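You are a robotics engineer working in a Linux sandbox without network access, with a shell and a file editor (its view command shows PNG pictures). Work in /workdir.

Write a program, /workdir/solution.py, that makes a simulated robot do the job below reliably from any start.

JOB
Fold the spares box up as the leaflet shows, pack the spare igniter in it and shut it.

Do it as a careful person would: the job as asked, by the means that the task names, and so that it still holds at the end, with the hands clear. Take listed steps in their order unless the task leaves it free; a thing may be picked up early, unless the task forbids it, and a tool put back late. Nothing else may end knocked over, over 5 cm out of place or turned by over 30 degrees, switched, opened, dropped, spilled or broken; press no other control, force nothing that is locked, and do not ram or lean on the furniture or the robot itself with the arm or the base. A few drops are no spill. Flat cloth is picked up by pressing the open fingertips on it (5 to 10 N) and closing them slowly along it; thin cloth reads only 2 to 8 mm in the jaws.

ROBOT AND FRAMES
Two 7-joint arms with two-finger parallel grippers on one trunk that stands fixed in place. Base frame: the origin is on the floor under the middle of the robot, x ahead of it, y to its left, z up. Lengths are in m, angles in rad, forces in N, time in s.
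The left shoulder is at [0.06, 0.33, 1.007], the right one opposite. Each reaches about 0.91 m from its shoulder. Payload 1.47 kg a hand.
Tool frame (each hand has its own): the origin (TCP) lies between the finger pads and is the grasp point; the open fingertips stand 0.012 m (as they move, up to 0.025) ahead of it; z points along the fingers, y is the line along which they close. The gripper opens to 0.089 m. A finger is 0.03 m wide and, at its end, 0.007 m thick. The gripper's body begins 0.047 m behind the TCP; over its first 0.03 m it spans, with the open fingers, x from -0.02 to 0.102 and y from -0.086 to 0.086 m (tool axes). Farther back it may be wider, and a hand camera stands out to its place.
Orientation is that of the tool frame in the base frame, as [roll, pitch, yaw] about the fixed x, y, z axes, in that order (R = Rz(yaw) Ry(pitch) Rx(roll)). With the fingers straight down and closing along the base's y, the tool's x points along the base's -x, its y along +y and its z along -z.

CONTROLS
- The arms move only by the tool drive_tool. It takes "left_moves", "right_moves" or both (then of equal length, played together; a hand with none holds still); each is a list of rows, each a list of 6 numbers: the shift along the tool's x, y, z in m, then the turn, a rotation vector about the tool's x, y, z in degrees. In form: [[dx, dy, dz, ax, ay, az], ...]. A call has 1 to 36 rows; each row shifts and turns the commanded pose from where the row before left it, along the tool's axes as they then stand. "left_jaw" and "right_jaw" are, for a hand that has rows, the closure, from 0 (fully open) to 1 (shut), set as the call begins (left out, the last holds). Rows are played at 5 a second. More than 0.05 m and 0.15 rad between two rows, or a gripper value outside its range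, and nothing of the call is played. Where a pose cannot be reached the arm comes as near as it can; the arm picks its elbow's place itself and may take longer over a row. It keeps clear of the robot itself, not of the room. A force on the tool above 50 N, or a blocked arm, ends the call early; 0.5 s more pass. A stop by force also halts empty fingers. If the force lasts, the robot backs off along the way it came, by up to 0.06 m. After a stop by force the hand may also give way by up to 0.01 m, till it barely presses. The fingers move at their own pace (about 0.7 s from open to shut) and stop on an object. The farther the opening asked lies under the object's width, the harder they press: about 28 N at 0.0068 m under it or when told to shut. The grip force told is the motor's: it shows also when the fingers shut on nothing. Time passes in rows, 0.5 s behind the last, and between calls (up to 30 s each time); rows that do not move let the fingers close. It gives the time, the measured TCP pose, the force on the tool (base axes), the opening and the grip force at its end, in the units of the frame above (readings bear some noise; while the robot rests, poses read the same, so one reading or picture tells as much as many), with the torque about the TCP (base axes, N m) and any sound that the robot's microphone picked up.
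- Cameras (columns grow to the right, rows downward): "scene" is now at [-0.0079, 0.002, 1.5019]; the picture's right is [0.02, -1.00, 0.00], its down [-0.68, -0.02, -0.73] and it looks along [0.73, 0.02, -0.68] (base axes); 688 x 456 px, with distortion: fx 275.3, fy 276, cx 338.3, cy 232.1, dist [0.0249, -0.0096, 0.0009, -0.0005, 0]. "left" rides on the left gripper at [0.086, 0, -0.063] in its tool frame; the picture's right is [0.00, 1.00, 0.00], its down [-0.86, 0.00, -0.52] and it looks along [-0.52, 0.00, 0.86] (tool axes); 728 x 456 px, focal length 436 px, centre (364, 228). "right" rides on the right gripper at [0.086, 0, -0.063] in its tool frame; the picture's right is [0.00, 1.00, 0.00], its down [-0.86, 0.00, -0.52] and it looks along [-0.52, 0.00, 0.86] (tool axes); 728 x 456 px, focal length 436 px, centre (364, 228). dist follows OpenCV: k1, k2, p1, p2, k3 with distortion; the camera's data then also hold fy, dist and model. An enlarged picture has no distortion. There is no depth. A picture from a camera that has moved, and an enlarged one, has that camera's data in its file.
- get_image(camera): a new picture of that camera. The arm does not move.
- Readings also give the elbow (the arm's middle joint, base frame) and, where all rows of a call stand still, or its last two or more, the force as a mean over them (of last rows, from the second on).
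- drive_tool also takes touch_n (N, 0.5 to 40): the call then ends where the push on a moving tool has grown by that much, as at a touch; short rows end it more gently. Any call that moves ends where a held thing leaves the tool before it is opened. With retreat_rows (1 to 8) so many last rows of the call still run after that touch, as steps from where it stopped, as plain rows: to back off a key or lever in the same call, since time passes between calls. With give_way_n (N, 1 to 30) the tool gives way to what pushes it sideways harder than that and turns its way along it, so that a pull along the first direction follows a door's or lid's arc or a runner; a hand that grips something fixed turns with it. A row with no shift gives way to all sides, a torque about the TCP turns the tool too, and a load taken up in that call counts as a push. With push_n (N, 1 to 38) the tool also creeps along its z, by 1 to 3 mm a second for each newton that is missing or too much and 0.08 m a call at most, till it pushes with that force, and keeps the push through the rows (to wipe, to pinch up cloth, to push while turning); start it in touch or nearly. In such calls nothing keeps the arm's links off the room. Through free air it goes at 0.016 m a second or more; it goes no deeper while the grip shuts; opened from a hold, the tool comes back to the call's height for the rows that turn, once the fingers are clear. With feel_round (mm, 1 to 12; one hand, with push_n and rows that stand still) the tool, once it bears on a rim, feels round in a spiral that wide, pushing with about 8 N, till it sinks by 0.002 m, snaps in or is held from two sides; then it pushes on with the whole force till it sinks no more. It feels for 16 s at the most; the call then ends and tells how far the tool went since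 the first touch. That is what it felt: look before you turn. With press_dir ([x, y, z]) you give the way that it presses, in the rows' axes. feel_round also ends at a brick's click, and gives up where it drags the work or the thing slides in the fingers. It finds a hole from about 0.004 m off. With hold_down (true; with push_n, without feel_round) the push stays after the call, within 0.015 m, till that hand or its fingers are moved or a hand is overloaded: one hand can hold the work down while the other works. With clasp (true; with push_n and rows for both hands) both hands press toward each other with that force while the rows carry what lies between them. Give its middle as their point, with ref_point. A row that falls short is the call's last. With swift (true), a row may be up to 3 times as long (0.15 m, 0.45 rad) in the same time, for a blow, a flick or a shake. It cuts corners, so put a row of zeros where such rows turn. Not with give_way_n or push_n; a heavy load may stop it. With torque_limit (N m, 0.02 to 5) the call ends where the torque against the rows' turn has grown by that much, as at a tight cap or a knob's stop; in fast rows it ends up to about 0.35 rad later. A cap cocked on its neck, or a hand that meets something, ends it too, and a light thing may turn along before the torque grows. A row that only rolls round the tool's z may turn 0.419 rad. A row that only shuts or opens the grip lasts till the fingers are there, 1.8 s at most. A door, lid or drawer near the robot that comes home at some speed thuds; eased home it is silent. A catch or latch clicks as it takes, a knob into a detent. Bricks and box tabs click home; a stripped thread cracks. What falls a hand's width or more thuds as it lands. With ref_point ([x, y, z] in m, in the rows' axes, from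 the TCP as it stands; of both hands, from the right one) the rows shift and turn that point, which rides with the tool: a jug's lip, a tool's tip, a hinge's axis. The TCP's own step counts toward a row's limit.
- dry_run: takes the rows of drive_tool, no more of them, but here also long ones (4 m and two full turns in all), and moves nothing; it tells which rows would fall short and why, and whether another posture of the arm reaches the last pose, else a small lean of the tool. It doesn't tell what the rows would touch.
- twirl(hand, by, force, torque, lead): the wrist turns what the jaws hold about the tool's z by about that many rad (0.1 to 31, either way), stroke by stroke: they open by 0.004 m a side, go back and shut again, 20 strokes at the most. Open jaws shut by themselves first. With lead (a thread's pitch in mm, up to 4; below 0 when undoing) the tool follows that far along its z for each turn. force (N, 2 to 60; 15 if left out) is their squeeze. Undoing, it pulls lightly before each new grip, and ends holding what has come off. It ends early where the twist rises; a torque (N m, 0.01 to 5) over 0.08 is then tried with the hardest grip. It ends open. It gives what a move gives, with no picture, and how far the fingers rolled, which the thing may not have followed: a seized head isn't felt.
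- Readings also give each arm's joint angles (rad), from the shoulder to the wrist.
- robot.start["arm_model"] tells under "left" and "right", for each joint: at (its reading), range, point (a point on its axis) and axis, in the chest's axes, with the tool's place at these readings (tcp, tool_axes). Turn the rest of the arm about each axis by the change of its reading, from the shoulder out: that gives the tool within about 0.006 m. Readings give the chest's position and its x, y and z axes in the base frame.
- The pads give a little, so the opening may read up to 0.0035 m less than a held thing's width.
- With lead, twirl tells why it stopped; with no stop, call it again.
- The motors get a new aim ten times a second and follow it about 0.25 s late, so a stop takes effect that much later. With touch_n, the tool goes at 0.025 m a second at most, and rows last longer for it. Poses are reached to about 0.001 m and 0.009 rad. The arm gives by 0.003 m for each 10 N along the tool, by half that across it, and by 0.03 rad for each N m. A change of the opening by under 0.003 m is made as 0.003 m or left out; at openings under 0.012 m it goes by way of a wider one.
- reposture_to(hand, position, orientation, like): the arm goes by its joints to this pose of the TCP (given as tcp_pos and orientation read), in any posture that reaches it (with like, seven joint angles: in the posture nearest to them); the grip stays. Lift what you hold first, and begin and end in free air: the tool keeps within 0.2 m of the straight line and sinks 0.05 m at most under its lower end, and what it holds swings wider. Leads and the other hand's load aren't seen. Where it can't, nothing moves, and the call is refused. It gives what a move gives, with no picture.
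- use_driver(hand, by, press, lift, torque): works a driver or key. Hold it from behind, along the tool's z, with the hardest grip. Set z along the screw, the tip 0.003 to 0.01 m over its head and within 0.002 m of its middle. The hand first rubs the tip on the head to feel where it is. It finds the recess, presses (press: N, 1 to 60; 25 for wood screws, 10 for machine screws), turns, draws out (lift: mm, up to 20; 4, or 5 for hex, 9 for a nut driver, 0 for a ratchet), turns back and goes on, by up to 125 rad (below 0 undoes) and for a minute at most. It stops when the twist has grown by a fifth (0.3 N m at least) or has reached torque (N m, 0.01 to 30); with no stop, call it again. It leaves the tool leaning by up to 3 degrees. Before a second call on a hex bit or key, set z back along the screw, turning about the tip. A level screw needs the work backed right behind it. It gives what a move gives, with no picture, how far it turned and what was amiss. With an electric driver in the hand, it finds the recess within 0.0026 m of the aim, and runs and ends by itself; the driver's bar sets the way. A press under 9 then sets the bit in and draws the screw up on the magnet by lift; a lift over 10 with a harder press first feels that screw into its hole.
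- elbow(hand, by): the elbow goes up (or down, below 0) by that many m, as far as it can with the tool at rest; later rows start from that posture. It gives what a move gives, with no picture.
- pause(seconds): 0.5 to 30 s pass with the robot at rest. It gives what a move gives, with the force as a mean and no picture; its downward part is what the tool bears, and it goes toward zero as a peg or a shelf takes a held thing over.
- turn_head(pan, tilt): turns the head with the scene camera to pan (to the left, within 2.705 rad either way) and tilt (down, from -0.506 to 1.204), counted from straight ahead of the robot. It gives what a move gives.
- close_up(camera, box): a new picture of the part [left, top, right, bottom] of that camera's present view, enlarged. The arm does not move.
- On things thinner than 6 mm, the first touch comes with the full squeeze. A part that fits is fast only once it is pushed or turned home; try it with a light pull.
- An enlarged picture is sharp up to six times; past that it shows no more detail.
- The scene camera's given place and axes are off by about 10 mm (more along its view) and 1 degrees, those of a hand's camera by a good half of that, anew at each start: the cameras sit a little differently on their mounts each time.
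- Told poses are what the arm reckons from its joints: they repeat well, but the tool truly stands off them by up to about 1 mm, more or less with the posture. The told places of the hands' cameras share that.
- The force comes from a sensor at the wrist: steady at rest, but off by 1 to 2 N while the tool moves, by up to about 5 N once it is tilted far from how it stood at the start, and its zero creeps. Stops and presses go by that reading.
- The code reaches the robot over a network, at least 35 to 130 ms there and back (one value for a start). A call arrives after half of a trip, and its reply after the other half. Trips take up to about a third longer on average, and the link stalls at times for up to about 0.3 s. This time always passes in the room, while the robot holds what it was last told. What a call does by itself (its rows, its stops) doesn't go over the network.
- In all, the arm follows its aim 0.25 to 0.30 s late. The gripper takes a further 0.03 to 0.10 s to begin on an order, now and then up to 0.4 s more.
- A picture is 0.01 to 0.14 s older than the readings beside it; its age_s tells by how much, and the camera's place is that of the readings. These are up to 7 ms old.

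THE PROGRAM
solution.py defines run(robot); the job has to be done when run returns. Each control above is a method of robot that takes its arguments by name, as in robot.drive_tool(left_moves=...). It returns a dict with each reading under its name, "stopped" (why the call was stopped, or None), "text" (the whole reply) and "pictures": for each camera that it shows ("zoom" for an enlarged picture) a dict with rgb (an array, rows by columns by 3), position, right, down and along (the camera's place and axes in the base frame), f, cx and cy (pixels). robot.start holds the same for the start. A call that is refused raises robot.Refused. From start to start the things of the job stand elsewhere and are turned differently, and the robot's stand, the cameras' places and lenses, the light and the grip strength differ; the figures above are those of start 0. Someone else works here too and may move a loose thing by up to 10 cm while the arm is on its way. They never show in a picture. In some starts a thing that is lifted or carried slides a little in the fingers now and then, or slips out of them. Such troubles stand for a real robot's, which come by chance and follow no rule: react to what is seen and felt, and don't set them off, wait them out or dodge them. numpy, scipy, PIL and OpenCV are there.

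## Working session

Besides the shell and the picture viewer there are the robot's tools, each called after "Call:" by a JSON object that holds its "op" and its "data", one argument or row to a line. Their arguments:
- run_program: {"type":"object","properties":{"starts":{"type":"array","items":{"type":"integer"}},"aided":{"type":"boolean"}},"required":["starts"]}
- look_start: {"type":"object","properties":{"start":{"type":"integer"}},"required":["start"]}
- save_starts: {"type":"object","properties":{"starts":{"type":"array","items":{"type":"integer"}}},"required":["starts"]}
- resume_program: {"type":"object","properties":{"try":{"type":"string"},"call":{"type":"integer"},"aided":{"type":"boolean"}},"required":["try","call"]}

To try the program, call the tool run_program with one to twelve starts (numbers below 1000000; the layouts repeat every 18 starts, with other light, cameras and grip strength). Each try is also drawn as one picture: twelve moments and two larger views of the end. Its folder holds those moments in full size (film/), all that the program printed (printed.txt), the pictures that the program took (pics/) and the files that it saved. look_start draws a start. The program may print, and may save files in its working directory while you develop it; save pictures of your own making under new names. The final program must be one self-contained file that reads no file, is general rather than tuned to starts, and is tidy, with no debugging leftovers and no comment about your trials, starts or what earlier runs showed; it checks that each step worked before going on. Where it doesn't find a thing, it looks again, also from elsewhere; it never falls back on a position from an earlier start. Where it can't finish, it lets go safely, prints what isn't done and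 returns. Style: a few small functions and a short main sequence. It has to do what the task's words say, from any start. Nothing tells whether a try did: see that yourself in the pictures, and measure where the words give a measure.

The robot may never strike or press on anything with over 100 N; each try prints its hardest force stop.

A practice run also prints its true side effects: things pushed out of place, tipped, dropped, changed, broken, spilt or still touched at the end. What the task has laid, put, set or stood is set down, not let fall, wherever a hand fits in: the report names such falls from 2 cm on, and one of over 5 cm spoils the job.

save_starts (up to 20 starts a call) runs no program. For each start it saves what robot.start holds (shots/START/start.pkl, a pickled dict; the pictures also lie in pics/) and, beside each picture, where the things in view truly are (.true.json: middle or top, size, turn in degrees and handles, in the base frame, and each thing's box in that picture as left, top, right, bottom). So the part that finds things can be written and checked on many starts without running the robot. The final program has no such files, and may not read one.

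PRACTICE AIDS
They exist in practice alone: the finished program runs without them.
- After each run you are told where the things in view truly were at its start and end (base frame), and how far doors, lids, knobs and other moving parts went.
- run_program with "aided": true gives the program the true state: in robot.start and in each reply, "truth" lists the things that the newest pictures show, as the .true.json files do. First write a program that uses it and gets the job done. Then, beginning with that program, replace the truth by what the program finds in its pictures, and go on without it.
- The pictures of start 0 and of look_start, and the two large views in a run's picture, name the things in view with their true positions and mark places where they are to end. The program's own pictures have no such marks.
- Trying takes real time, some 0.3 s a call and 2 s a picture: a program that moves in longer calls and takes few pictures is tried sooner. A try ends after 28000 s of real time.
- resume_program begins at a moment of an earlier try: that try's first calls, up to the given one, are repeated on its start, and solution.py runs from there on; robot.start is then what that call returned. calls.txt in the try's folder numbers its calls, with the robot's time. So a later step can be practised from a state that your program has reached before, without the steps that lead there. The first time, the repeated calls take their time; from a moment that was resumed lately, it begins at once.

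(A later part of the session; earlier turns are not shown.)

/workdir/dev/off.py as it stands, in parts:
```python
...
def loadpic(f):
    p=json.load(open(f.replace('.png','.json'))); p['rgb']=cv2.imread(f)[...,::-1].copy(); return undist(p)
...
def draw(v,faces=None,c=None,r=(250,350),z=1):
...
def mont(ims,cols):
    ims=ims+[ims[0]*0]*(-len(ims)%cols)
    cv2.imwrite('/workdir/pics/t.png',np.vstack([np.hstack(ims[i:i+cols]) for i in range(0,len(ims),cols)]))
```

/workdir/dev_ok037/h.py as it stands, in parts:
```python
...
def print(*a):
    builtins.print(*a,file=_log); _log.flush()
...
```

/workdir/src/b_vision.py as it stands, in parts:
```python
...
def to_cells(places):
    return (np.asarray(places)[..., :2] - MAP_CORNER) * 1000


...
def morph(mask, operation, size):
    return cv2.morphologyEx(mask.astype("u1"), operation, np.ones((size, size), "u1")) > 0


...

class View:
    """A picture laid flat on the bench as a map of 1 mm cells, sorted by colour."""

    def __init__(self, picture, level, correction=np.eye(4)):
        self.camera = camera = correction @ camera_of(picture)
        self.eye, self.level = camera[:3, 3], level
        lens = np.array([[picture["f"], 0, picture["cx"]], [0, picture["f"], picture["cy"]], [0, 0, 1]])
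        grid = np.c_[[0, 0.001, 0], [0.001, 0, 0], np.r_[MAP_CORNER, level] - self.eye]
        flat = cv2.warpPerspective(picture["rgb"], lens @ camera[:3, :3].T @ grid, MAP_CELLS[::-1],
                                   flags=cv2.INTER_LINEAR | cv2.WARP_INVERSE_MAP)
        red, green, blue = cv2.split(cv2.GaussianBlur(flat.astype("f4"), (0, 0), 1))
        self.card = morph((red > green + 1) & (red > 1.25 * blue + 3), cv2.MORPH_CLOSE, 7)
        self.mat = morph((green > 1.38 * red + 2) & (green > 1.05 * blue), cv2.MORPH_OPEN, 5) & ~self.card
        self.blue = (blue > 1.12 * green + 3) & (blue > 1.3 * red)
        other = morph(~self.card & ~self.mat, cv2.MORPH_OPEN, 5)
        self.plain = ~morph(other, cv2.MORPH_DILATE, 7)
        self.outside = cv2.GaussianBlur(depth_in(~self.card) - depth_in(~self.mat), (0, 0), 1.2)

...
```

View /workdir/pics/t.png

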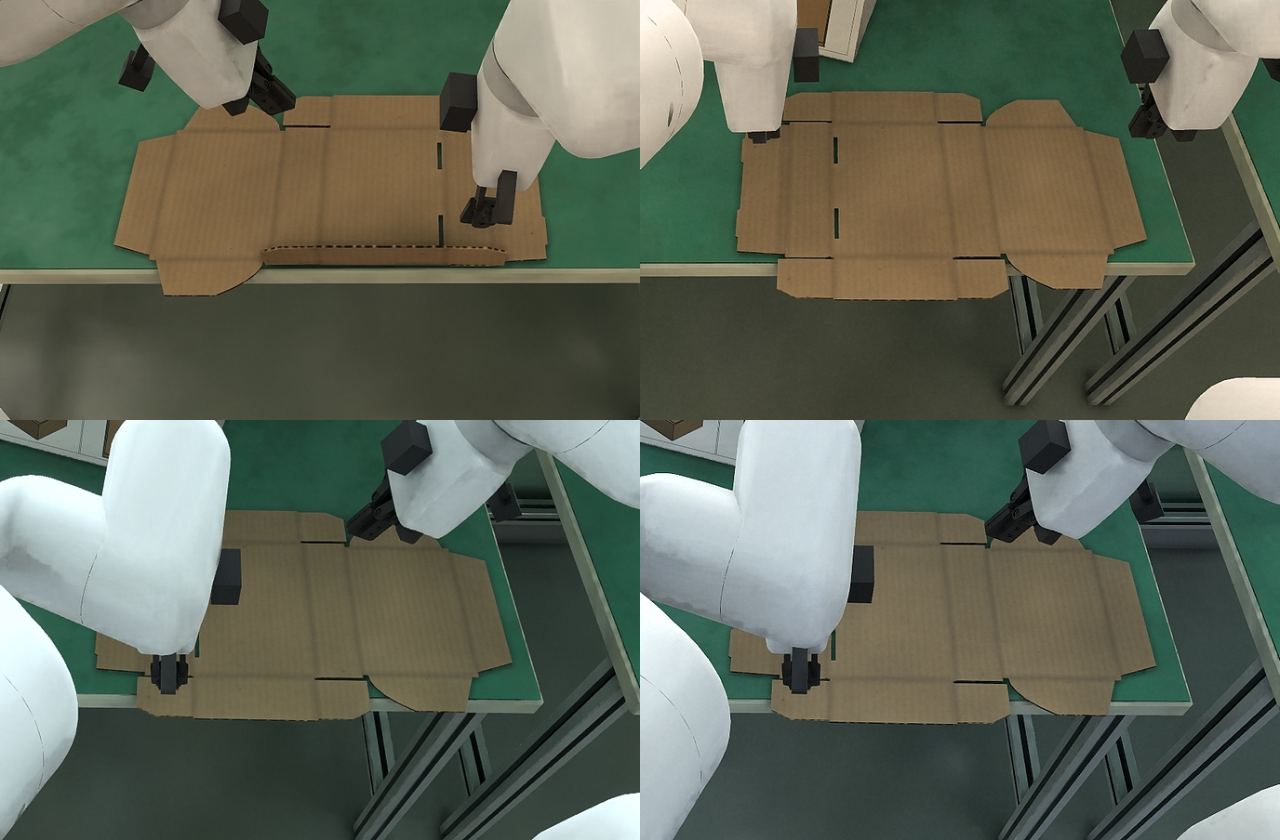

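```bash
cd /workdir && cat > dev/t19.py <<'E'
exec(open('/workdir/dev/off.py').read())
np.set_printoptions(precision=2)
P={'062_start2004/pics/156':dict(card=(200,180),card2=(380,190),side=(380,257),trimtop=(60,273),trimfront=(60,280),arm=(560,80),arm2=(200,40),floor=(300,350),mat=(80,200)),
'062_start2027/pics/141':dict(card=(250,180),card2=(420,190),side=(250,280),trimtop=(60,267),trimfront=(60,273),arm=(110,80),arm2=(20,80),floor=(200,350),mat=(300,60)),
'062_start2009/pics/140':dict(card=(290,180),card2=(420,190),side=(250,280),trimtop=(100,278),trimfront=(100,285),arm=(160,80),arm2=(20,300),floor=(200,350),mat=(300,60)),
'062_start2045/pics/140':dict(card=(290,180),card2=(420,190),side=(250,280),trimtop=(100,283),trimfront=(100,289),arm=(160,80),arm2=(20,300),floor=(200,350),mat=(300,60))}
for k,d in P.items():
    im=cv2.resize(cv2.imread(f'runs/{k}_zoom.png'),(640,420))[...,::-1].astype(float); print(k)
    for n,(x,y) in d.items():
        c=im[y-1:y+2,x-8:x+9].mean((0,1)); print('  %-10s'%n,c.round(),'r/g %.2f r/b %.2f g/b %.2f'%(c[0]/c[1],c[0]/c[2],c[1]/c[2]))
E
python3 dev/t19.py
```

```text
062_start2004/pics/156
  card       [129. 103.  69.] r/g 1.25 r/b 1.87 g/b 1.49
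  card2      [126. 100.  66.] r/g 1.26 r/b 1.91 g/b 1.52
  side       [95. 72. 45.] r/g 1.33 r/b 2.12 g/b 1.59
  trimtop    [150. 143. 113.] r/g 1.05 r/b 1.33 g/b 1.26
  trimfront  [121. 115.  90.] r/g 1.05 r/b 1.35 g/b 1.29
  arm        [197. 188. 171.] r/g 1.05 r/b 1.15 g/b 1.10
  arm2       [161. 152. 137.] r/g 1.06 r/b 1.18 g/b 1.11
  floor      [70. 74. 58.] r/g 0.95 r/b 1.21 g/b 1.27
  mat        [ 61. 103.  74.] r/g 0.59 r/b 0.82 g/b 1.39
062_start2027/pics/141
  card       [129. 103.  69.] r/g 1.25 r/b 1.85 g/b 1.48
  card2      [128. 103.  70.] r/g 1.24 r/b 1.83 g/b 1.47
  side       [141. 112.  76.] r/g 1.25 r/b 1.84 g/b 1.47
  trimtop    [156. 149. 119.] r/g 1.05 r/b 1.30 g/b 1.24
  trimfront  [147. 140. 110.] r/g 1.05 r/b 1.34 g/b 1.28
  arm        [188. 175. 158.] r/g 1.07 r/b 1.19 g/b 1.11
  arm2       [211. 200. 181.] r/g 1.05 r/b 1.17 g/b 1.10
  floor      [64. 66. 51.] r/g 0.97 r/b 1.24 g/b 1.29
  mat        [47. 83. 62.] r/g 0.56 r/b 0.76 g/b 1.34
062_start2009/pics/140
  card       [104.  98.  72.] r/g 1.07 r/b 1.45 g/b 1.36
  card2      [103.  97.  72.] r/g 1.07 r/b 1.43 g/b 1.34
  side       [113. 105.  79.] r/g 1.07 r/b 1.43 g/b 1.33
  trimtop    [125. 142. 126.] r/g 0.88 r/b 0.99 g/b 1.13
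  trimfront  [121. 137. 122.] r/g 0.88 r/b 0.99 g/b 1.12
  arm        [208. 229. 231.] r/g 0.91 r/b 0.90 g/b 0.99
  arm2       [204. 225. 228.] r/g 0.91 r/b 0.90 g/b 0.99
  floor      [51. 63. 55.] r/g 0.80 r/b 0.93 g/b 1.16
  mat        [36. 77. 61.] r/g 0.47 r/b 0.59 g/b 1.25
062_start2045/pics/140
  card       [118. 107.  83.] r/g 1.10 r/b 1.42 g/b 1.29
  card2      [115. 104.  81.] r/g 1.10 r/b 1.41 g/b 1.28
  side       [124. 112.  87.] r/g 1.10 r/b 1.42 g/b 1.29
  trimtop    [128. 142. 134.] r/g 0.90 r/b 0.96 g/b 1.07
  trimfront  [112. 127. 118.] r/g 0.89 r/b 0.95 g/b 1.07
  arm        [202. 217. 223.] r/g 0.93 r/b 0.91 g/b 0.97
  arm2       [197. 209. 213.] r/g 0.94 r/b 0.92 g/b 0.98
  floor      [55. 68. 63.] r/g 0.81 r/b 0.86 g/b 1.06
  mat        [44. 89. 75.] r/g 0.50 r/b 0.59 g/b 1.19
```

```bash
cd /workdir && cp -r src src_062 && python3 - <<'E'
p='src/b_vision.py'; s=open(p).read()
old="""        self.card = morph((red > green + 1) & (red > 1.25 * blue + 3), cv2.MORPH_CLOSE, 7)
"""
new="""        self.card = morph(card_in(red, green, blue), cv2.MORPH_CLOSE, 7)
"""
assert old in s
s=s.replace(old,new)
old="""class View:
"""
new='''def card_in(red, green, blue):
    """What is brown, leaving out paler things that only a warm light makes so."""
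    brown = (red > green + 1) & (red > 1.25 * blue + 3)
    warmth = red / (blue + 1)
    return brown & (warmth > 0.81 * np.percentile(np.append(warmth[brown], 1), 75))


class View:
'''
s=s.replace(old,new,1)
open(p,'w').write(s)
E
cat > dev/t19.py <<'E'
exec(open('/workdir/dev/off.py').read())
ims=[]
for r,ns in (('062_start2004',(156,31,11)),('062_start2027',(141,31,14)),('062_start2009',(140,31,17)),('062_start2045',(140,31,11))):
    for n in ns:
        f=min(glob.glob(f'runs/{r}/pics/*.png'),key=lambda x:abs(int(x.split('/')[-1][:3])-n))
        v=View(loadpic(f),0.74); ims.append(draw(v,c=to_cells([0.55,0.0]),r=(300,500),z=0.42))
mont(ims,3)
E
python3 dev/t19.py
```

```text
(no output)
```

View /workdir/pics/t.png

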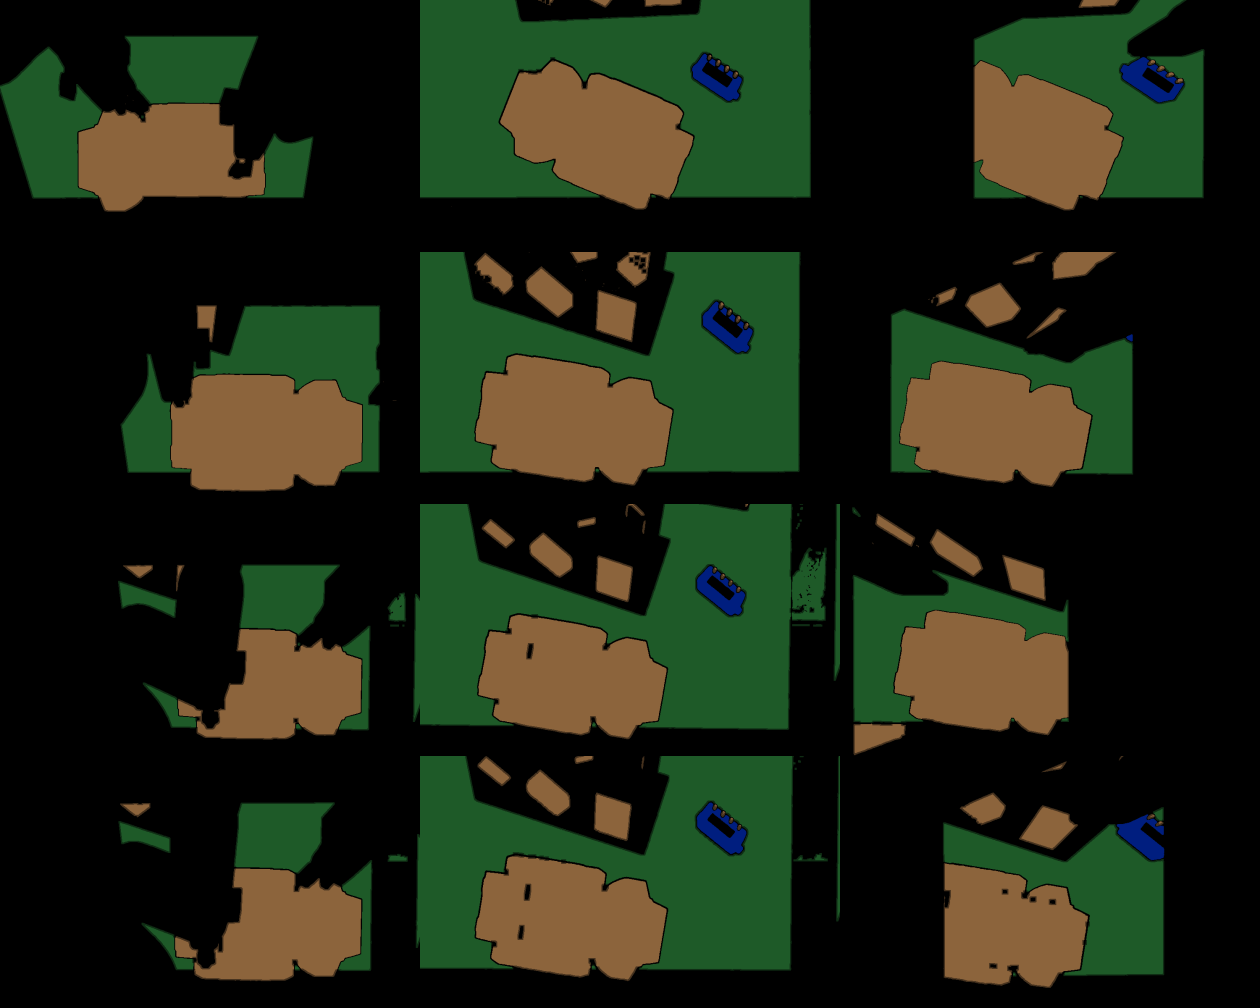

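```bash
cd /workdir && cat > dev/t20.py <<'E'
exec(open('/workdir/dev/off.py').read())
np.set_printoptions(precision=2)
rows=[]
for d in sorted(glob.glob('runs/0[456]*')):
    fs=[f for f in sorted(glob.glob(d+'/pics/01*.png')) if 'left' in f or 'right' in f]
    if len(fs)<3: continue
    o=[]
    for f in fs[:3]:
        im=cv2.GaussianBlur(cv2.imread(f)[...,::-1].astype('f4'),(0,0),1.5); r,g,b=cv2.split(im)
        m=morph((r>0.93*g)&(r>1.12*b+3)&(r<1.5*g),cv2.MORPH_ERODE,15)
        lab,n=ndimage.label(m)
        if not n: continue
        m=lab==np.argmax(np.bincount(lab.ravel())[1:])+1
        o.append(np.r_[np.percentile((r/g)[m],[3,50]),np.percentile((r/b)[m],[3,50,75]),np.median(r[m])])
    o=np.array(o); rows.append((d,o.min(0),o.max(0)))
rows.sort(key=lambda x:x[1][2])
for x in rows[:8]+rows[-4:]: print(*x)
E
python3 dev/t20.py
```

```text
runs/041_start2 [  1.07   1.24   1.15   1.68   1.71 122.81] [  1.07   1.24   1.15   1.69   1.73 144.58]
runs/045_start2 [  1.07   1.24   1.15   1.68   1.71 123.08] [  1.07   1.24   1.15   1.7    1.73 144.8 ]
runs/040_start2 [  1.07   1.24   1.15   1.68   1.71 122.65] [  1.07   1.24   1.15   1.69   1.73 144.62]
runs/047_start17 [  0.97   1.19   1.17   1.71   1.73 149.5 ] [  1.17   1.19   1.65   1.71   1.73 168.02]
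runs/047_start11 [  1.07   1.35   1.19   1.88   1.92 129.6 ] [  1.08   1.35   1.19   1.9    1.92 141.19]
runs/041_start11 [  1.07   1.35   1.19   1.88   1.92 129.38] [  1.08   1.35   1.2    1.89   1.93 144.4 ]
runs/040_start11 [  1.07   1.35   1.19   1.88   1.92 128.44] [  1.08   1.35   1.19   1.9    1.93 141.69]
runs/062_start2045 [  1.04   1.05   1.29   1.33   1.34 109.75] [  1.04   1.05   1.3    1.34   1.35 120.34]
runs/040_start4 [  1.17   1.18   1.61   1.67   1.68 120.48] [  1.17   1.19   1.62   1.67   1.69 122.11]
runs/041_start4 [  1.17   1.18   1.61   1.67   1.68 120.32] [  1.17   1.19   1.62   1.68   1.69 122.44]
runs/046_start6 [  1.19   1.2    1.63   1.69   1.7  132.66] [  1.19   1.21   1.64   1.69   1.7  133.57]
runs/062_start2009 [  1.17   1.18   1.64   1.68   1.69 107.46] [  1.17   1.19   1.64   1.69   1.7  118.75]
```

```bash
cd /workdir && cat > dev/t20.py <<'E'
exec(open('/workdir/dev/off.py').read())
np.set_printoptions(precision=2)
def big(m):
    lab,n=ndimage.label(morph(m,cv2.MORPH_ERODE,9))
    return (lab==np.argmax(np.bincount(lab.ravel())[1:])+1) if n else None
def stat(f):
    im=cv2.GaussianBlur(cv2.imread(f)[...,::-1].astype('f4'),(0,0),1.0)+1; r,g,b=cv2.split(im)
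    m=big((g>1.3*r+2)&(g>1.03*b)&(g>40))
    if m is None or m.sum()<3000: return
    q=r*r/g/b; qm=np.median(q[m]); c=big((q>3.3*qm)&(r>60))
    o=[np.median((g/r)[m]),np.percentile((g/r)[m],2),np.median((g/b)[m]),qm]
    return o+([np.median(q[c])/qm,np.median(q[c]),np.median((r/b)[c]),np.median((r/g)[c])] if c is not None and c.sum()>2500 else [np.nan]*4)
for name,fs in (('scene',glob.glob('shots/*/pics/000_scene.png')),('hand0',glob.glob('shots/*/pics/000_[lr]*.png')),('handrun',[f for f in glob.glob('runs/0[456]*/pics/01*.png') if 'left' in f or 'right' in f])):
    R=[(stat(f),f) for f in fs]; R=[x for x in R if x[0]]; A=np.array([x[0] for x in R]); print(name,len(A))
    for k,n in enumerate('matg/r p2 matg/b qm ratio q r/b r/g'.split()):
        x=A[:,k]; o=np.argsort(x); o=o[~np.isnan(x[o])]
        if len(o): print('  ',n,len(o),x[o[:4]],'%.2f'%np.nanmedian(x),x[o[-3:]],R[o[0]][1],R[o[-1]][1])
E
python3 dev/t20.py
```

```text
scene 78
   matg/r 78 [1.66 1.7  1.73 1.73] 1.87 [2.07 2.14 2.19] shots/2004/pics/000_scene.png shots/2006/pics/000_scene.png
   p2 78 [1.34 1.34 1.35 1.35] 1.67 [1.86 1.87 1.87] shots/2032/pics/000_scene.png shots/2042/pics/000_scene.png
   matg/b 78 [1.17 1.18 1.2  1.2 ] 1.25 [1.32 1.35 1.36] shots/2045/pics/000_scene.png shots/2004/pics/000_scene.png
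   qm 78 [0.25 0.27 0.3  0.3 ] 0.36 [0.44 0.44 0.49] shots/2006/pics/000_scene.png shots/2004/pics/000_scene.png
   ratio 78 [3.48 3.54 3.58 3.83] 4.98 [6.42 6.55 6.61] shots/2034/pics/000_scene.png shots/2005/pics/000_scene.png
   q 78 [0.94 1.   1.07 1.11] 1.81 [2.34 2.5  2.51] shots/2034/pics/000_scene.png shots/17/pics/000_scene.png
   r/b 78 [0.97 1.   1.07 1.1 ] 1.55 [1.91 2.05 2.07] shots/2034/pics/000_scene.png shots/17/pics/000_scene.png
   r/g 78 [0.97 1.   1.   1.01] 1.16 [1.25 1.25 1.26] shots/2034/pics/000_scene.png shots/2008/pics/000_scene.png
hand0 156
   matg/r 156 [1.56 1.67 1.7  1.71] 1.87 [2.06 2.07 2.08] shots/11/pics/000_left.png shots/2006/pics/000_right.png
   p2 156 [1.39 1.4  1.49 1.49] 1.68 [1.86 1.9  1.92] shots/2006/pics/000_right.png shots/9/pics/000_right.png
   matg/b 156 [1.16 1.17 1.18 1.18] 1.25 [1.35 1.35 1.38] shots/2049/pics/000_right.png shots/2028/pics/000_left.png
   qm 156 [0.27 0.28 0.3  0.3 ] 0.36 [0.45 0.49 0.54] shots/2006/pics/000_right.png shots/11/pics/000_left.png
   ratio 156 [4.24 4.47 4.49 4.49] 5.04 [30.69 35.33 35.78] shots/2033/pics/000_left.png shots/2053/pics/000_right.png
   q 156 [1.38 1.46 1.5  1.5 ] 1.83 [11.13 13.18 14.15] shots/2045/pics/000_left.png shots/2053/pics/000_right.png
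   r/b 156 [1.32 1.35 1.38 1.38] 1.56 [3.17 3.42 3.54] shots/2045/pics/000_left.png shots/2053/pics/000_right.png
   r/g 156 [1.04 1.08 1.08 1.08] 1.16 [3.54 3.88 3.99] shots/2045/pics/000_left.png shots/2053/pics/000_right.png
handrun 108
   matg/r 108 [1.56 1.56 1.57 1.63] 1.88 [2.08 2.18 2.2 ] runs/040_start11/pics/017_left.png runs/062_start2045/pics/011_left.png
   p2 108 [1.38 1.38 1.38 1.52] 1.73 [1.9  2.02 2.03] runs/041_start11/pics/017_left.png runs/062_start2045/pics/011_left.png
   matg/b 108 [1.18 1.18 1.19 1.19] 1.27 [1.34 1.35 1.35] runs/062_start2045/pics/017_left.png runs/047_start17/pics/011_left.png
   qm 108 [0.25 0.25 0.28 0.28] 0.35 [0.54 0.54 0.55] runs/062_start2045/pics/011_left.png runs/040_start11/pics/017_left.png
   ratio 108 [4.49 4.51 4.59 4.6 ] 5.17 [5.84 5.88 5.89] runs/047_start16/pics/017_left.png runs/062_start2009/pics/011_left.png
   q 108 [1.39 1.39 1.4  1.53] 1.84 [2.59 2.59 2.59] runs/062_start2045/pics/011_left.png runs/040_start11/pics/011_left.png
   r/b 108 [1.32 1.33 1.33 1.39] 1.58 [1.91 1.91 1.91] runs/062_start2045/pics/011_left.png runs/040_start11/pics/011_left.png
   r/g 108 [1.05 1.05 1.05 1.09] 1.16 [1.36 1.36 1.36] runs/062_start2045/pics/011_left.png runs/040_start11/pics/011_left.png
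```

```bash
cd /workdir && sed -i 's/    brown = (red > green + 1) \& (red > 1.25 \* blue + 3)/    brown = (red > 0.97 * green) \& (red > 1.2 * blue + 3)/' src/b_vision.py && grep -n "brown" src/b_vision.py && cat > dev/t19.py <<'E'
exec(open('/workdir/dev/off.py').read())
ims=[]
for r,ns in (('062_start2004',(156,31,11)),('062_start2027',(141,31,14)),('062_start2009',(140,31,17)),('062_start2045',(140,31,11))):
    for n in ns:
        f=min(glob.glob(f'runs/{r}/pics/*.png'),key=lambda x:abs(int(x.split('/')[-1][:3])-n))
        v=View(loadpic(f),0.74); ims.append(draw(v,c=to_cells([0.55,0.0]),r=(300,500),z=0.42))
mont(ims,3)
E
python3 dev/t19.py; grep -E "^ +\. (21[0-9]|22[0-9]|23[0-9]|24[0-9]|25[0-9]|26[0-9]) " runs/062_start2045/log.txt | cut -d'|' -f1 | head -70
```

```text
34:    """What is brown, leaving out paler things that only a warm light makes so."""
35:    brown = (red > 0.97 * green) & (red > 1.2 * blue + 3)
37:    return brown & (warmth > 0.81 * np.percentile(np.append(warmth[brown], 1), 75))
    . 210 grip<fold_ear:1009 F [ 0.5 -0.1  0.2] A [ 0.2 -0.3  0.5] o 0.0 30.9 LS=83 
    . 211 shift<fold_ear:1010 F [ 0.5 -0.2  0.2] A [ 0.2 -0.4  0.4] o 0.0 30.9  
    . 212 leave:622 F [0.6 0.1 0.1] A [ 0.1 -0.2  0.4] o 0.0 30.9  
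    . 214 arrive:632 F [ 0.7 -0.2  0.3] A [-0.  -0.8  0.8] o 88.8 0.0  
    . 216 lower:617 F [ 0.7 -0.2 -0.1] A [ 0.1 -0.5  0.7] o 88.8 0.0  
    . 217 shift<touch:480 F [0.  0.1 1.3] A [-0.1 -0.6  0.6] o 88.8 0.0  
    . 218 shift<touch:480 F [ 0.2 -0.1  0.8] A [-0.  -0.8  1.4] o 88.8 0.0  
    . 219 shift<bear:489 F [0.3 0.2 1. ] A [-2.6  1.7 13.5] o 88.8 0.0  
    . 220 shift<bear:489 F [ 0.2 -0.   0.5] A [-5.1  2.7 24.9] o 88.8 0.0  
    . 221 shift<bear:489 F [ 0.1 -0.3  0.6] A [-2.2  2.  21.1] o 88.8 0.0  
    . 222 shift<bear:489 F [ 0.1 -0.2  0.5] A [-1.2  2.  22.5] o 88.8 0.0  
    . 223 pry_up:943 F [ 0.4 -1.4  2.5] A [-1.6  2.2 22.8] o 88.8 0.0  
    . 224 shift<feel_edge:925 F [ 0.4 -0.6  1.4] A [-1.2  1.8 22.5] o 88.8 0.0  
    . 225 shift<feel_edge:925 F [ 0.2 -1.8  3.2] A [-1.1  1.9 22.1] o 88.8 0.0  
    . 226 shift<feel_edge:925 F [-0.1 -3.7  3.7] A [-1.2  2.  22.4] o 88.8 0.0  
    . 227 shift<feel_edge:925 F [-0.8 -6.9  4.9] A [-1.   1.9 22.2] o 89.2 0.0  
    . 228 shift<feel_edge:925 F [-1.3 -9.6  3.9] A [-1.   1.9 22.2] o 89.2 0.0  
    . 229 pry_up:946 F [ 0.6 -0.1  0.7] A [-1.1  2.8 22.2] o 88.8 0.0 WT=16 
    . 230 pry_up:947 F [ 0.5 -0.3  0.7] A [-1.1  2.6 22.4] o 88.8 0.0  
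    . 231 raise_front:1031 F [ 0.1 -2.6  2.9] A [-1.   2.6 22.2] o 88.8 0.0 FW=48 WT=44 IW=13 
    . 232 raise_front:1031 F [ 0.4 -2.5  2.1] A [-0.9  2.6 22.1] o 88.8 0.0 FW=56 
    . 233 raise_front:1032 F [ 0.5 -0.1  0.6] A [-1.3  2.7 23. ] o 88.8 0.0 FW=25 WT=22 IW=3 
    . 234 roll_front:1057 F [ 0.8 -0.2 -0.1] A [-1.2  3.3 22.6] o 88.8 0.0  
    . 235 roll_front:1058 F [ 0.5 -0.   1.1] A [-0.6  1.8 22. ] o 46.8 0.0  
    . 236 roll_front:1059 F [ 0.6 -1.6  1.1] A [-0.7  1.9 21.8] o 46.8 0.0 FW=70 WT=33 IW=7 
    . 237 roll_front:1063 F [0.6 1.1 4.4] A [-0.7  1.9 22. ] o 49.1 0.0 rfe=89 lfe=89 RS=86 LS=86 FW=87 WT=61 IW=74 
    . 238 grip<roll_front:1064 F [ 0.1 -3.2  4.6] A [-0.6  2.  21.8] o 32.8 0.0 rfe=92 lfe=92 FW=90 WT=57 IW=86 
    . 239 roll_front:1065 F [-0.2  1.4 -1. ] A [ 0.1 -1.3  4.3] o 36.7 0.0 rfe=89 lfe=89 FW=88 IW=89 
    . 240 roll_front:1065 F [1.2 2.5 0.6] A [-1.3 -1.2 24.4] o 35.3 0.0 WT=50 IW=97 
    . 241 grip<roll_front:1066 F [-0.3 -3.5  1.7] A [-1.2 -1.  24.2] o 28.3 0.0 IW=106 
    . 242 roll_front:1067 F [2.  1.5 0.5] A [-1.3 -1.2 24.3] o 27.5 0.0  
    . 243 grip<squeeze_front:1038 F [ 0.7 -8.1  0.5] A [-1.3  0.5 24.3] o 9.2 0.0 RS=88 LS=88 FW=91 WT=58 IW=121 
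    . 244 grip<squeeze_front:1038 F [ 0.5 -7.7  0.5] A [-1.4  0.8 24.4] o 9.2 0.0  
    . 245 shift<bear:489 F [ 0.9 -7.5  0.7] A [ 0.6  0.7 21.4] o 9.2 0.0  
    . 246 shift<bear:489 F [ 1.8 -4.5  0.6] A [ 0.3  0.9 21.8] o 9.2 0.0  
    . 247 shift<bear:489 F [ 1.1 -2.1 -0.1] A [ 0.1  1.  22.3] o 9.2 0.0 WT=60 
    . 248 grip<roll_front:1069 F [-0.1  1.5  1.5] A [ 0.6  0.6 21.4] o 31.5 0.0 FW=89 WT=49 IW=111 
    . 249 roll_front:1070 F [ 0.3 -0.   0.6] A [ 0.5  0.6 21.4] o 31.3 0.0 rfe=86 lfe=86 RS=83 LS=83 FW=52 WT=32 IW=68 
    . 250 release_floor:952 F [ 0.5 -0.   0.5] A [-0.  -0.6  0.1] o 31.3 0.0  
    . 251 leave:622 F [ 0.5 -0.   0.3] A [ 0.2 -0.6  0.4] o 31.3 0.0  
    . 253 arrive:632 F [ 0.3 -0.2  0.6] A [-0.  -0.6  0.5] o 88.8 0.0  
    . 255 lower:617 F [ 0.6 -0.1  0.8] A [-0.  -0.4  0.7] o 88.8 0.0  
    . 256 shift<touch:480 F [0.6 0.3 0.5] A [-0.3 -0.3  1.8] o 88.8 0.0  
    . 257 shift<bear:489 F [0.4 0.1 0.5] A [-3.3  2.5 14.4] o 88.8 0.0  
    . 258 shift<bear:489 F [0.3 0.1 0.5] A [-4.2  2.9 22.1] o 88.8 0.0  
    . 259 shift<bear:489 F [ 0.4 -0.1  0.5] A [-3.   1.1 23.1] o 88.8 0.0  
    . 260 shift<bear:489 F [0.4 0.3 0.6] A [-1.6  2.2 22.6] o 88.8 0.0  
    . 261 roll_front:1057 F [ 0.3 -0.4  1. ] A [-1.6  2.3 22.4] o 88.8 0.0  
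    . 262 roll_front:1058 F [ 0.8 -0.5  0.7] A [-1.5  2.1 22.3] o 47.3 0.0  
    . 263 roll_front:1059 F [ 0.3 -0.5  0.7] A [-1.4  2.  22.3] o 47.3 0.0  
    . 264 roll_front:1063 F [0.5 1.3 6.6] A [-1.4  2.  22.5] o 50.8 0.0 rfe=107 lfe=92 RS=92 LS=88 FW=75 WT=40 IW=79 
    . 265 grip<roll_front:1064 F [0.2 3.5 6.4] A [-1.1  1.5 22.1] o 38.4 0.0 rfe=97 lfe=88 LS=90 FW=70 IW=83 
    . 266 roll_front:1065 F [1.  6.1 8.5] A [-1.1  1.4 22. ] o 39.7 0.0 rfe=93 WT=37 IW=85 
    . 267 grip<roll_front:1066 F [ 0.3  5.6 10.4] A [-0.7  1.  21.7] o 38.0 0.0 rfe=89 
    . 268 roll_front:1067 F [ 0.8 10.2  8.6] A [-0.6  0.7 21.6] o 37.6 0.0  
    . 269 grip<squeeze_front:1038 F [-0.3  7.8 11.9] A [-0.1 -0.1 21.3] o 34.4 0.0 RS=90 FW=66 
```

View /workdir/pics/t.png

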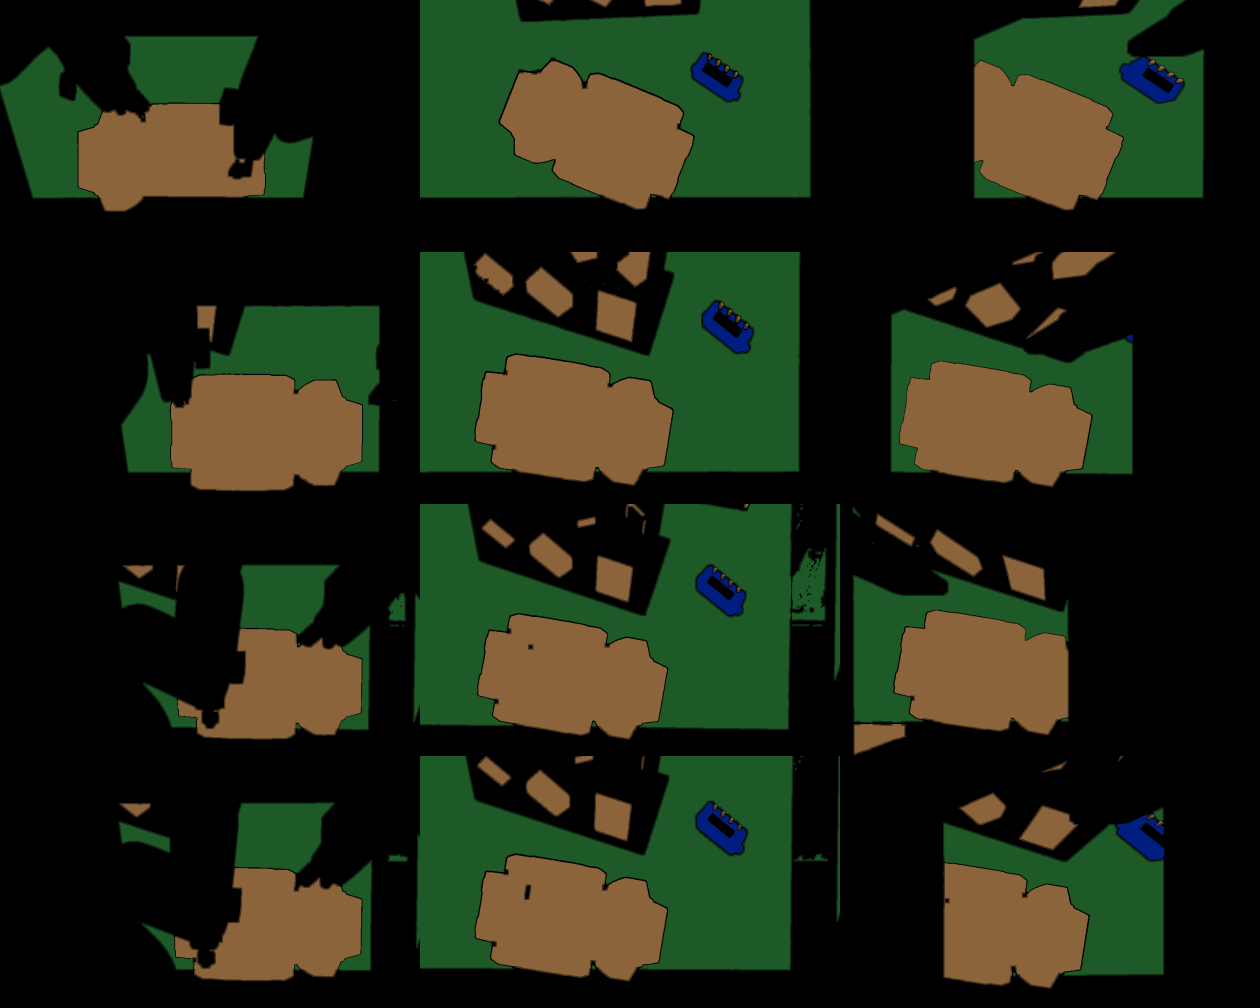

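```bash
cd /workdir && cat > dev/rolls.py <<'E'
import sys,glob,re
for d in sorted(x for p in sys.argv[1:] for x in glob.glob(f'/workdir/runs/{p}*')):
    A={}; out=[]; on=False
    for l in open(d+'/log.txt'):
        m=re.match(r'\s+\. (\d+) (\S+) F \[(.*?)\] A \[(.*?)\] o (\S+) \S+ (.*)\|',l)
        if 'heard' in l and 'click' in l: out.append('CLICK')
        if not m: continue
        ch=dict(re.findall(r'(\w+)=(-?\d+)',m[6])); A.update(ch)
        if re.search('raise_front|roll_front|squeeze_front|seat_tabs',m[2]) and set(ch)&{'FW','WT','IW'}:
            out.append('%s/%s/%s'%(A.get('FW',0),A.get('WT',0),A.get('IW',0))+('(%.1f)'%float(m[5]) if float(m[5])<25 else ''))
    print(d.split('/')[-1][:14],' '.join(out[:16]))
E
python3 dev/rolls.py 045 046 047 048 049 050 062
```

```text
045_start10 45/50/14 53/50/14 23/25/5 66/38/9 90/97/35 90/97/40 90/97/46 90/97/51 90/97/61 90/73/99(16.3) 90/71/110(9.1) 90/75/104 CLICK
045_start2 45/45/19 53/45/19 23/22/8 66/34/13 90/97/36 90/97/40 90/97/52 90/97/59 90/86/77(22.3) 90/82/83(20.9) 90/75/104 CLICK 90/81/96(0.0) 90/83/96(0.0)
045_start4 48/46/12 55/46/12 24/23/3 67/37/8 90/90/42 90/96/42 90/98/50 90/93/64 90/81/85(20.8) 90/74/105 CLICK 90/88/91(0.0)
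045_start7 47/51/10 54/51/10 24/26/1 66/41/6 91/98/33 91/98/40 91/98/46 91/98/50 88/88/69 88/77/92(19.1) 90/72/100(15.8) 90/75/104 CLICK 90/87/92(0.0)
046_start0 43/49/13 54/49/13 23/25/4 65/39/9 90/90/43 90/95/43 90/97/46 90/97/50 90/97/60 90/95/62 90/71/102(14.8) 90/71/110(9.5) 90/74/105 CLICK
046_start1 46/48/12 54/48/12 24/25/4 67/38/8 91/98/31 91/98/41 91/98/48 91/98/58 89/86/78(22.3) 89/81/84(20.3) 89/76/102 CLICK 91/85/94(0.0) 89/85/94(0.0)
046_start13 48/49/10 55/49/10 24/26/1 68/38/5 91/98/31 91/98/42 91/98/48 89/98/60 89/89/73(23.2) 89/87/77(22.4) 89/76/103 CLICK 89/86/92(0.0)
046_start3 45/49/13 53/49/13 23/25/4 62/41/10 91/98/32 91/98/39 91/98/49 89/95/64 89/78/89(19.5) 89/72/99(16.0) 89/73/106 CLICK 89/83/96(0.0)
046_start5 47/48/10 55/48/10 24/25/1 66/39/6 91/98/30 91/98/40 91/98/47 91/98/49 91/98/57 89/86/77(22.0) 89/83/82(21.1) 89/76/103 CLICK 91/88/91(0.0) 89/88/91(0.0)
046_start6 45/50/13 52/50/13 23/26/4 65/40/9 91/98/33 91/98/40 91/98/46 91/98/49 89/98/61 89/72/100(15.6) 89/72/109(9.7) 89/76/103 CLICK
047_start11 46/50/10 55/50/10 24/25/1 67/38/6 91/98/31 91/98/38 91/98/45 91/98/48 91/98/57 89/88/75(22.9) 89/88/77(22.4) 89/75/104 89/75/102 CLICK 91/86/93(0.0) 89/86/93(0.0)
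047_start14 45/49/13 53/49/13 23/25/5 62/41/10 91/98/32 91/98/39 91/98/49 91/98/57 89/88/75(22.4) 89/80/87(19.6) 89/76/103 CLICK 89/85/94(0.0)
047_start15 45/52/10 53/52/10 23/27/1 65/43/6 91/98/35 91/98/42 91/98/50 91/98/58 89/88/74(23.5) 89/88/76(23.2) 89/75/104 CLICK 89/85/94(0.0)
047_start16 44/51/12 53/49/12 23/26/4 65/41/8 91/98/32 91/98/40 91/98/45 91/98/49 91/98/57 89/94/61 89/81/86(20.4) 89/70/110(9.2) 89/75/104 CLICK
047_start17 48/48/12 54/48/12 23/25/4 66/38/8 91/98/31 91/98/39 91/98/45 91/98/48 91/98/57 89/88/75(22.4) 89/86/78(22.0) 89/76/103 CLICK 89/88/91(0.0)
047_start9 46/48/13 53/48/13 23/25/4 64/41/9 91/98/31 91/98/36 91/98/47 91/98/49 91/98/58 89/86/77(22.4) 89/82/84(20.8) 89/75/104 CLICK 89/83/96(0.0)
048_start11 
049_start16 
050_start21 46/50/13 54/50/13 23/25/4 64/40/9 91/98/31 91/98/38 91/98/46 91/98/50 89/98/61 89/77/91(18.8) 89/71/109(9.6) 89/75/104 CLICK 89/84/94(0.0) 89/86/94(0.0)
050_start26 46/49/12 55/47/12 24/24/4 65/40/9 91/98/30 91/98/38 91/98/48 91/98/56 88/96/56 88/86/78(21.6) 88/78/89(18.9) 90/75/104 CLICK 90/84/95(0.0)
050_start28 49/48/13 54/48/13 24/24/4 66/37/8 91/98/32 91/98/40 91/98/44 91/98/47 91/98/57 89/91/70(23.5) 89/76/103 CLICK 89/88/91(0.0)
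050_start29 43/50/13 53/48/13 23/25/4 66/39/8 91/98/32 91/98/39 91/98/50 91/98/58 89/90/72(23.6) 89/87/77(22.4) 89/76/103 CLICK
050_start30 46/48/13 55/48/13 24/24/4 66/38/8 91/98/32 91/98/42 91/98/45 91/98/48 91/98/57 89/90/72(23.6) 89/85/79(21.9) 89/76/103 CLICK 91/86/93(0.0) 89/86/93(0.0)
050_start35 49/46/12 56/46/12 25/23/3 68/36/7 89/97/36 89/97/40 89/97/45 89/97/48 89/97/58 89/88/75(22.4) 89/75/104 CLICK 89/87/92(0.0)
062_start2004 
062_start2009 45/50/14 53/48/14 23/25/5 65/39/10 91/98/33 91/98/40 91/98/47 91/98/49 91/98/58 89/88/74(22.6) 89/86/77(21.8) 89/76/103 CLICK 89/88/91(0.0)
062_start2027 
062_start2038 49/46/10 57/44/10 26/23/1 70/34/5 91/98/31 91/98/41 91/98/49 91/98/59 89/87/77(22.8) 89/75/104 CLICK 89/85/94(0.0)
062_start2045 48/44/13 56/44/13 25/22/3 70/33/7 87/61/74 90/57/86 88/57/89 88/50/97 88/50/106 91/58/121(9.2) 89/49/111 52/32/68 75/40/79 70/40/83 70/37/85 66/37/85
062_start2049 48/43/16 56/43/16 24/21/6 69/32/11 91/98/34 91/98/42 91/98/46 91/98/50 91/98/60 89/98/60 89/86/77(22.7) 89/83/82(22.1) 89/75/104 CLICK 91/86/93(0.0) 89/86/93(0.0)
```

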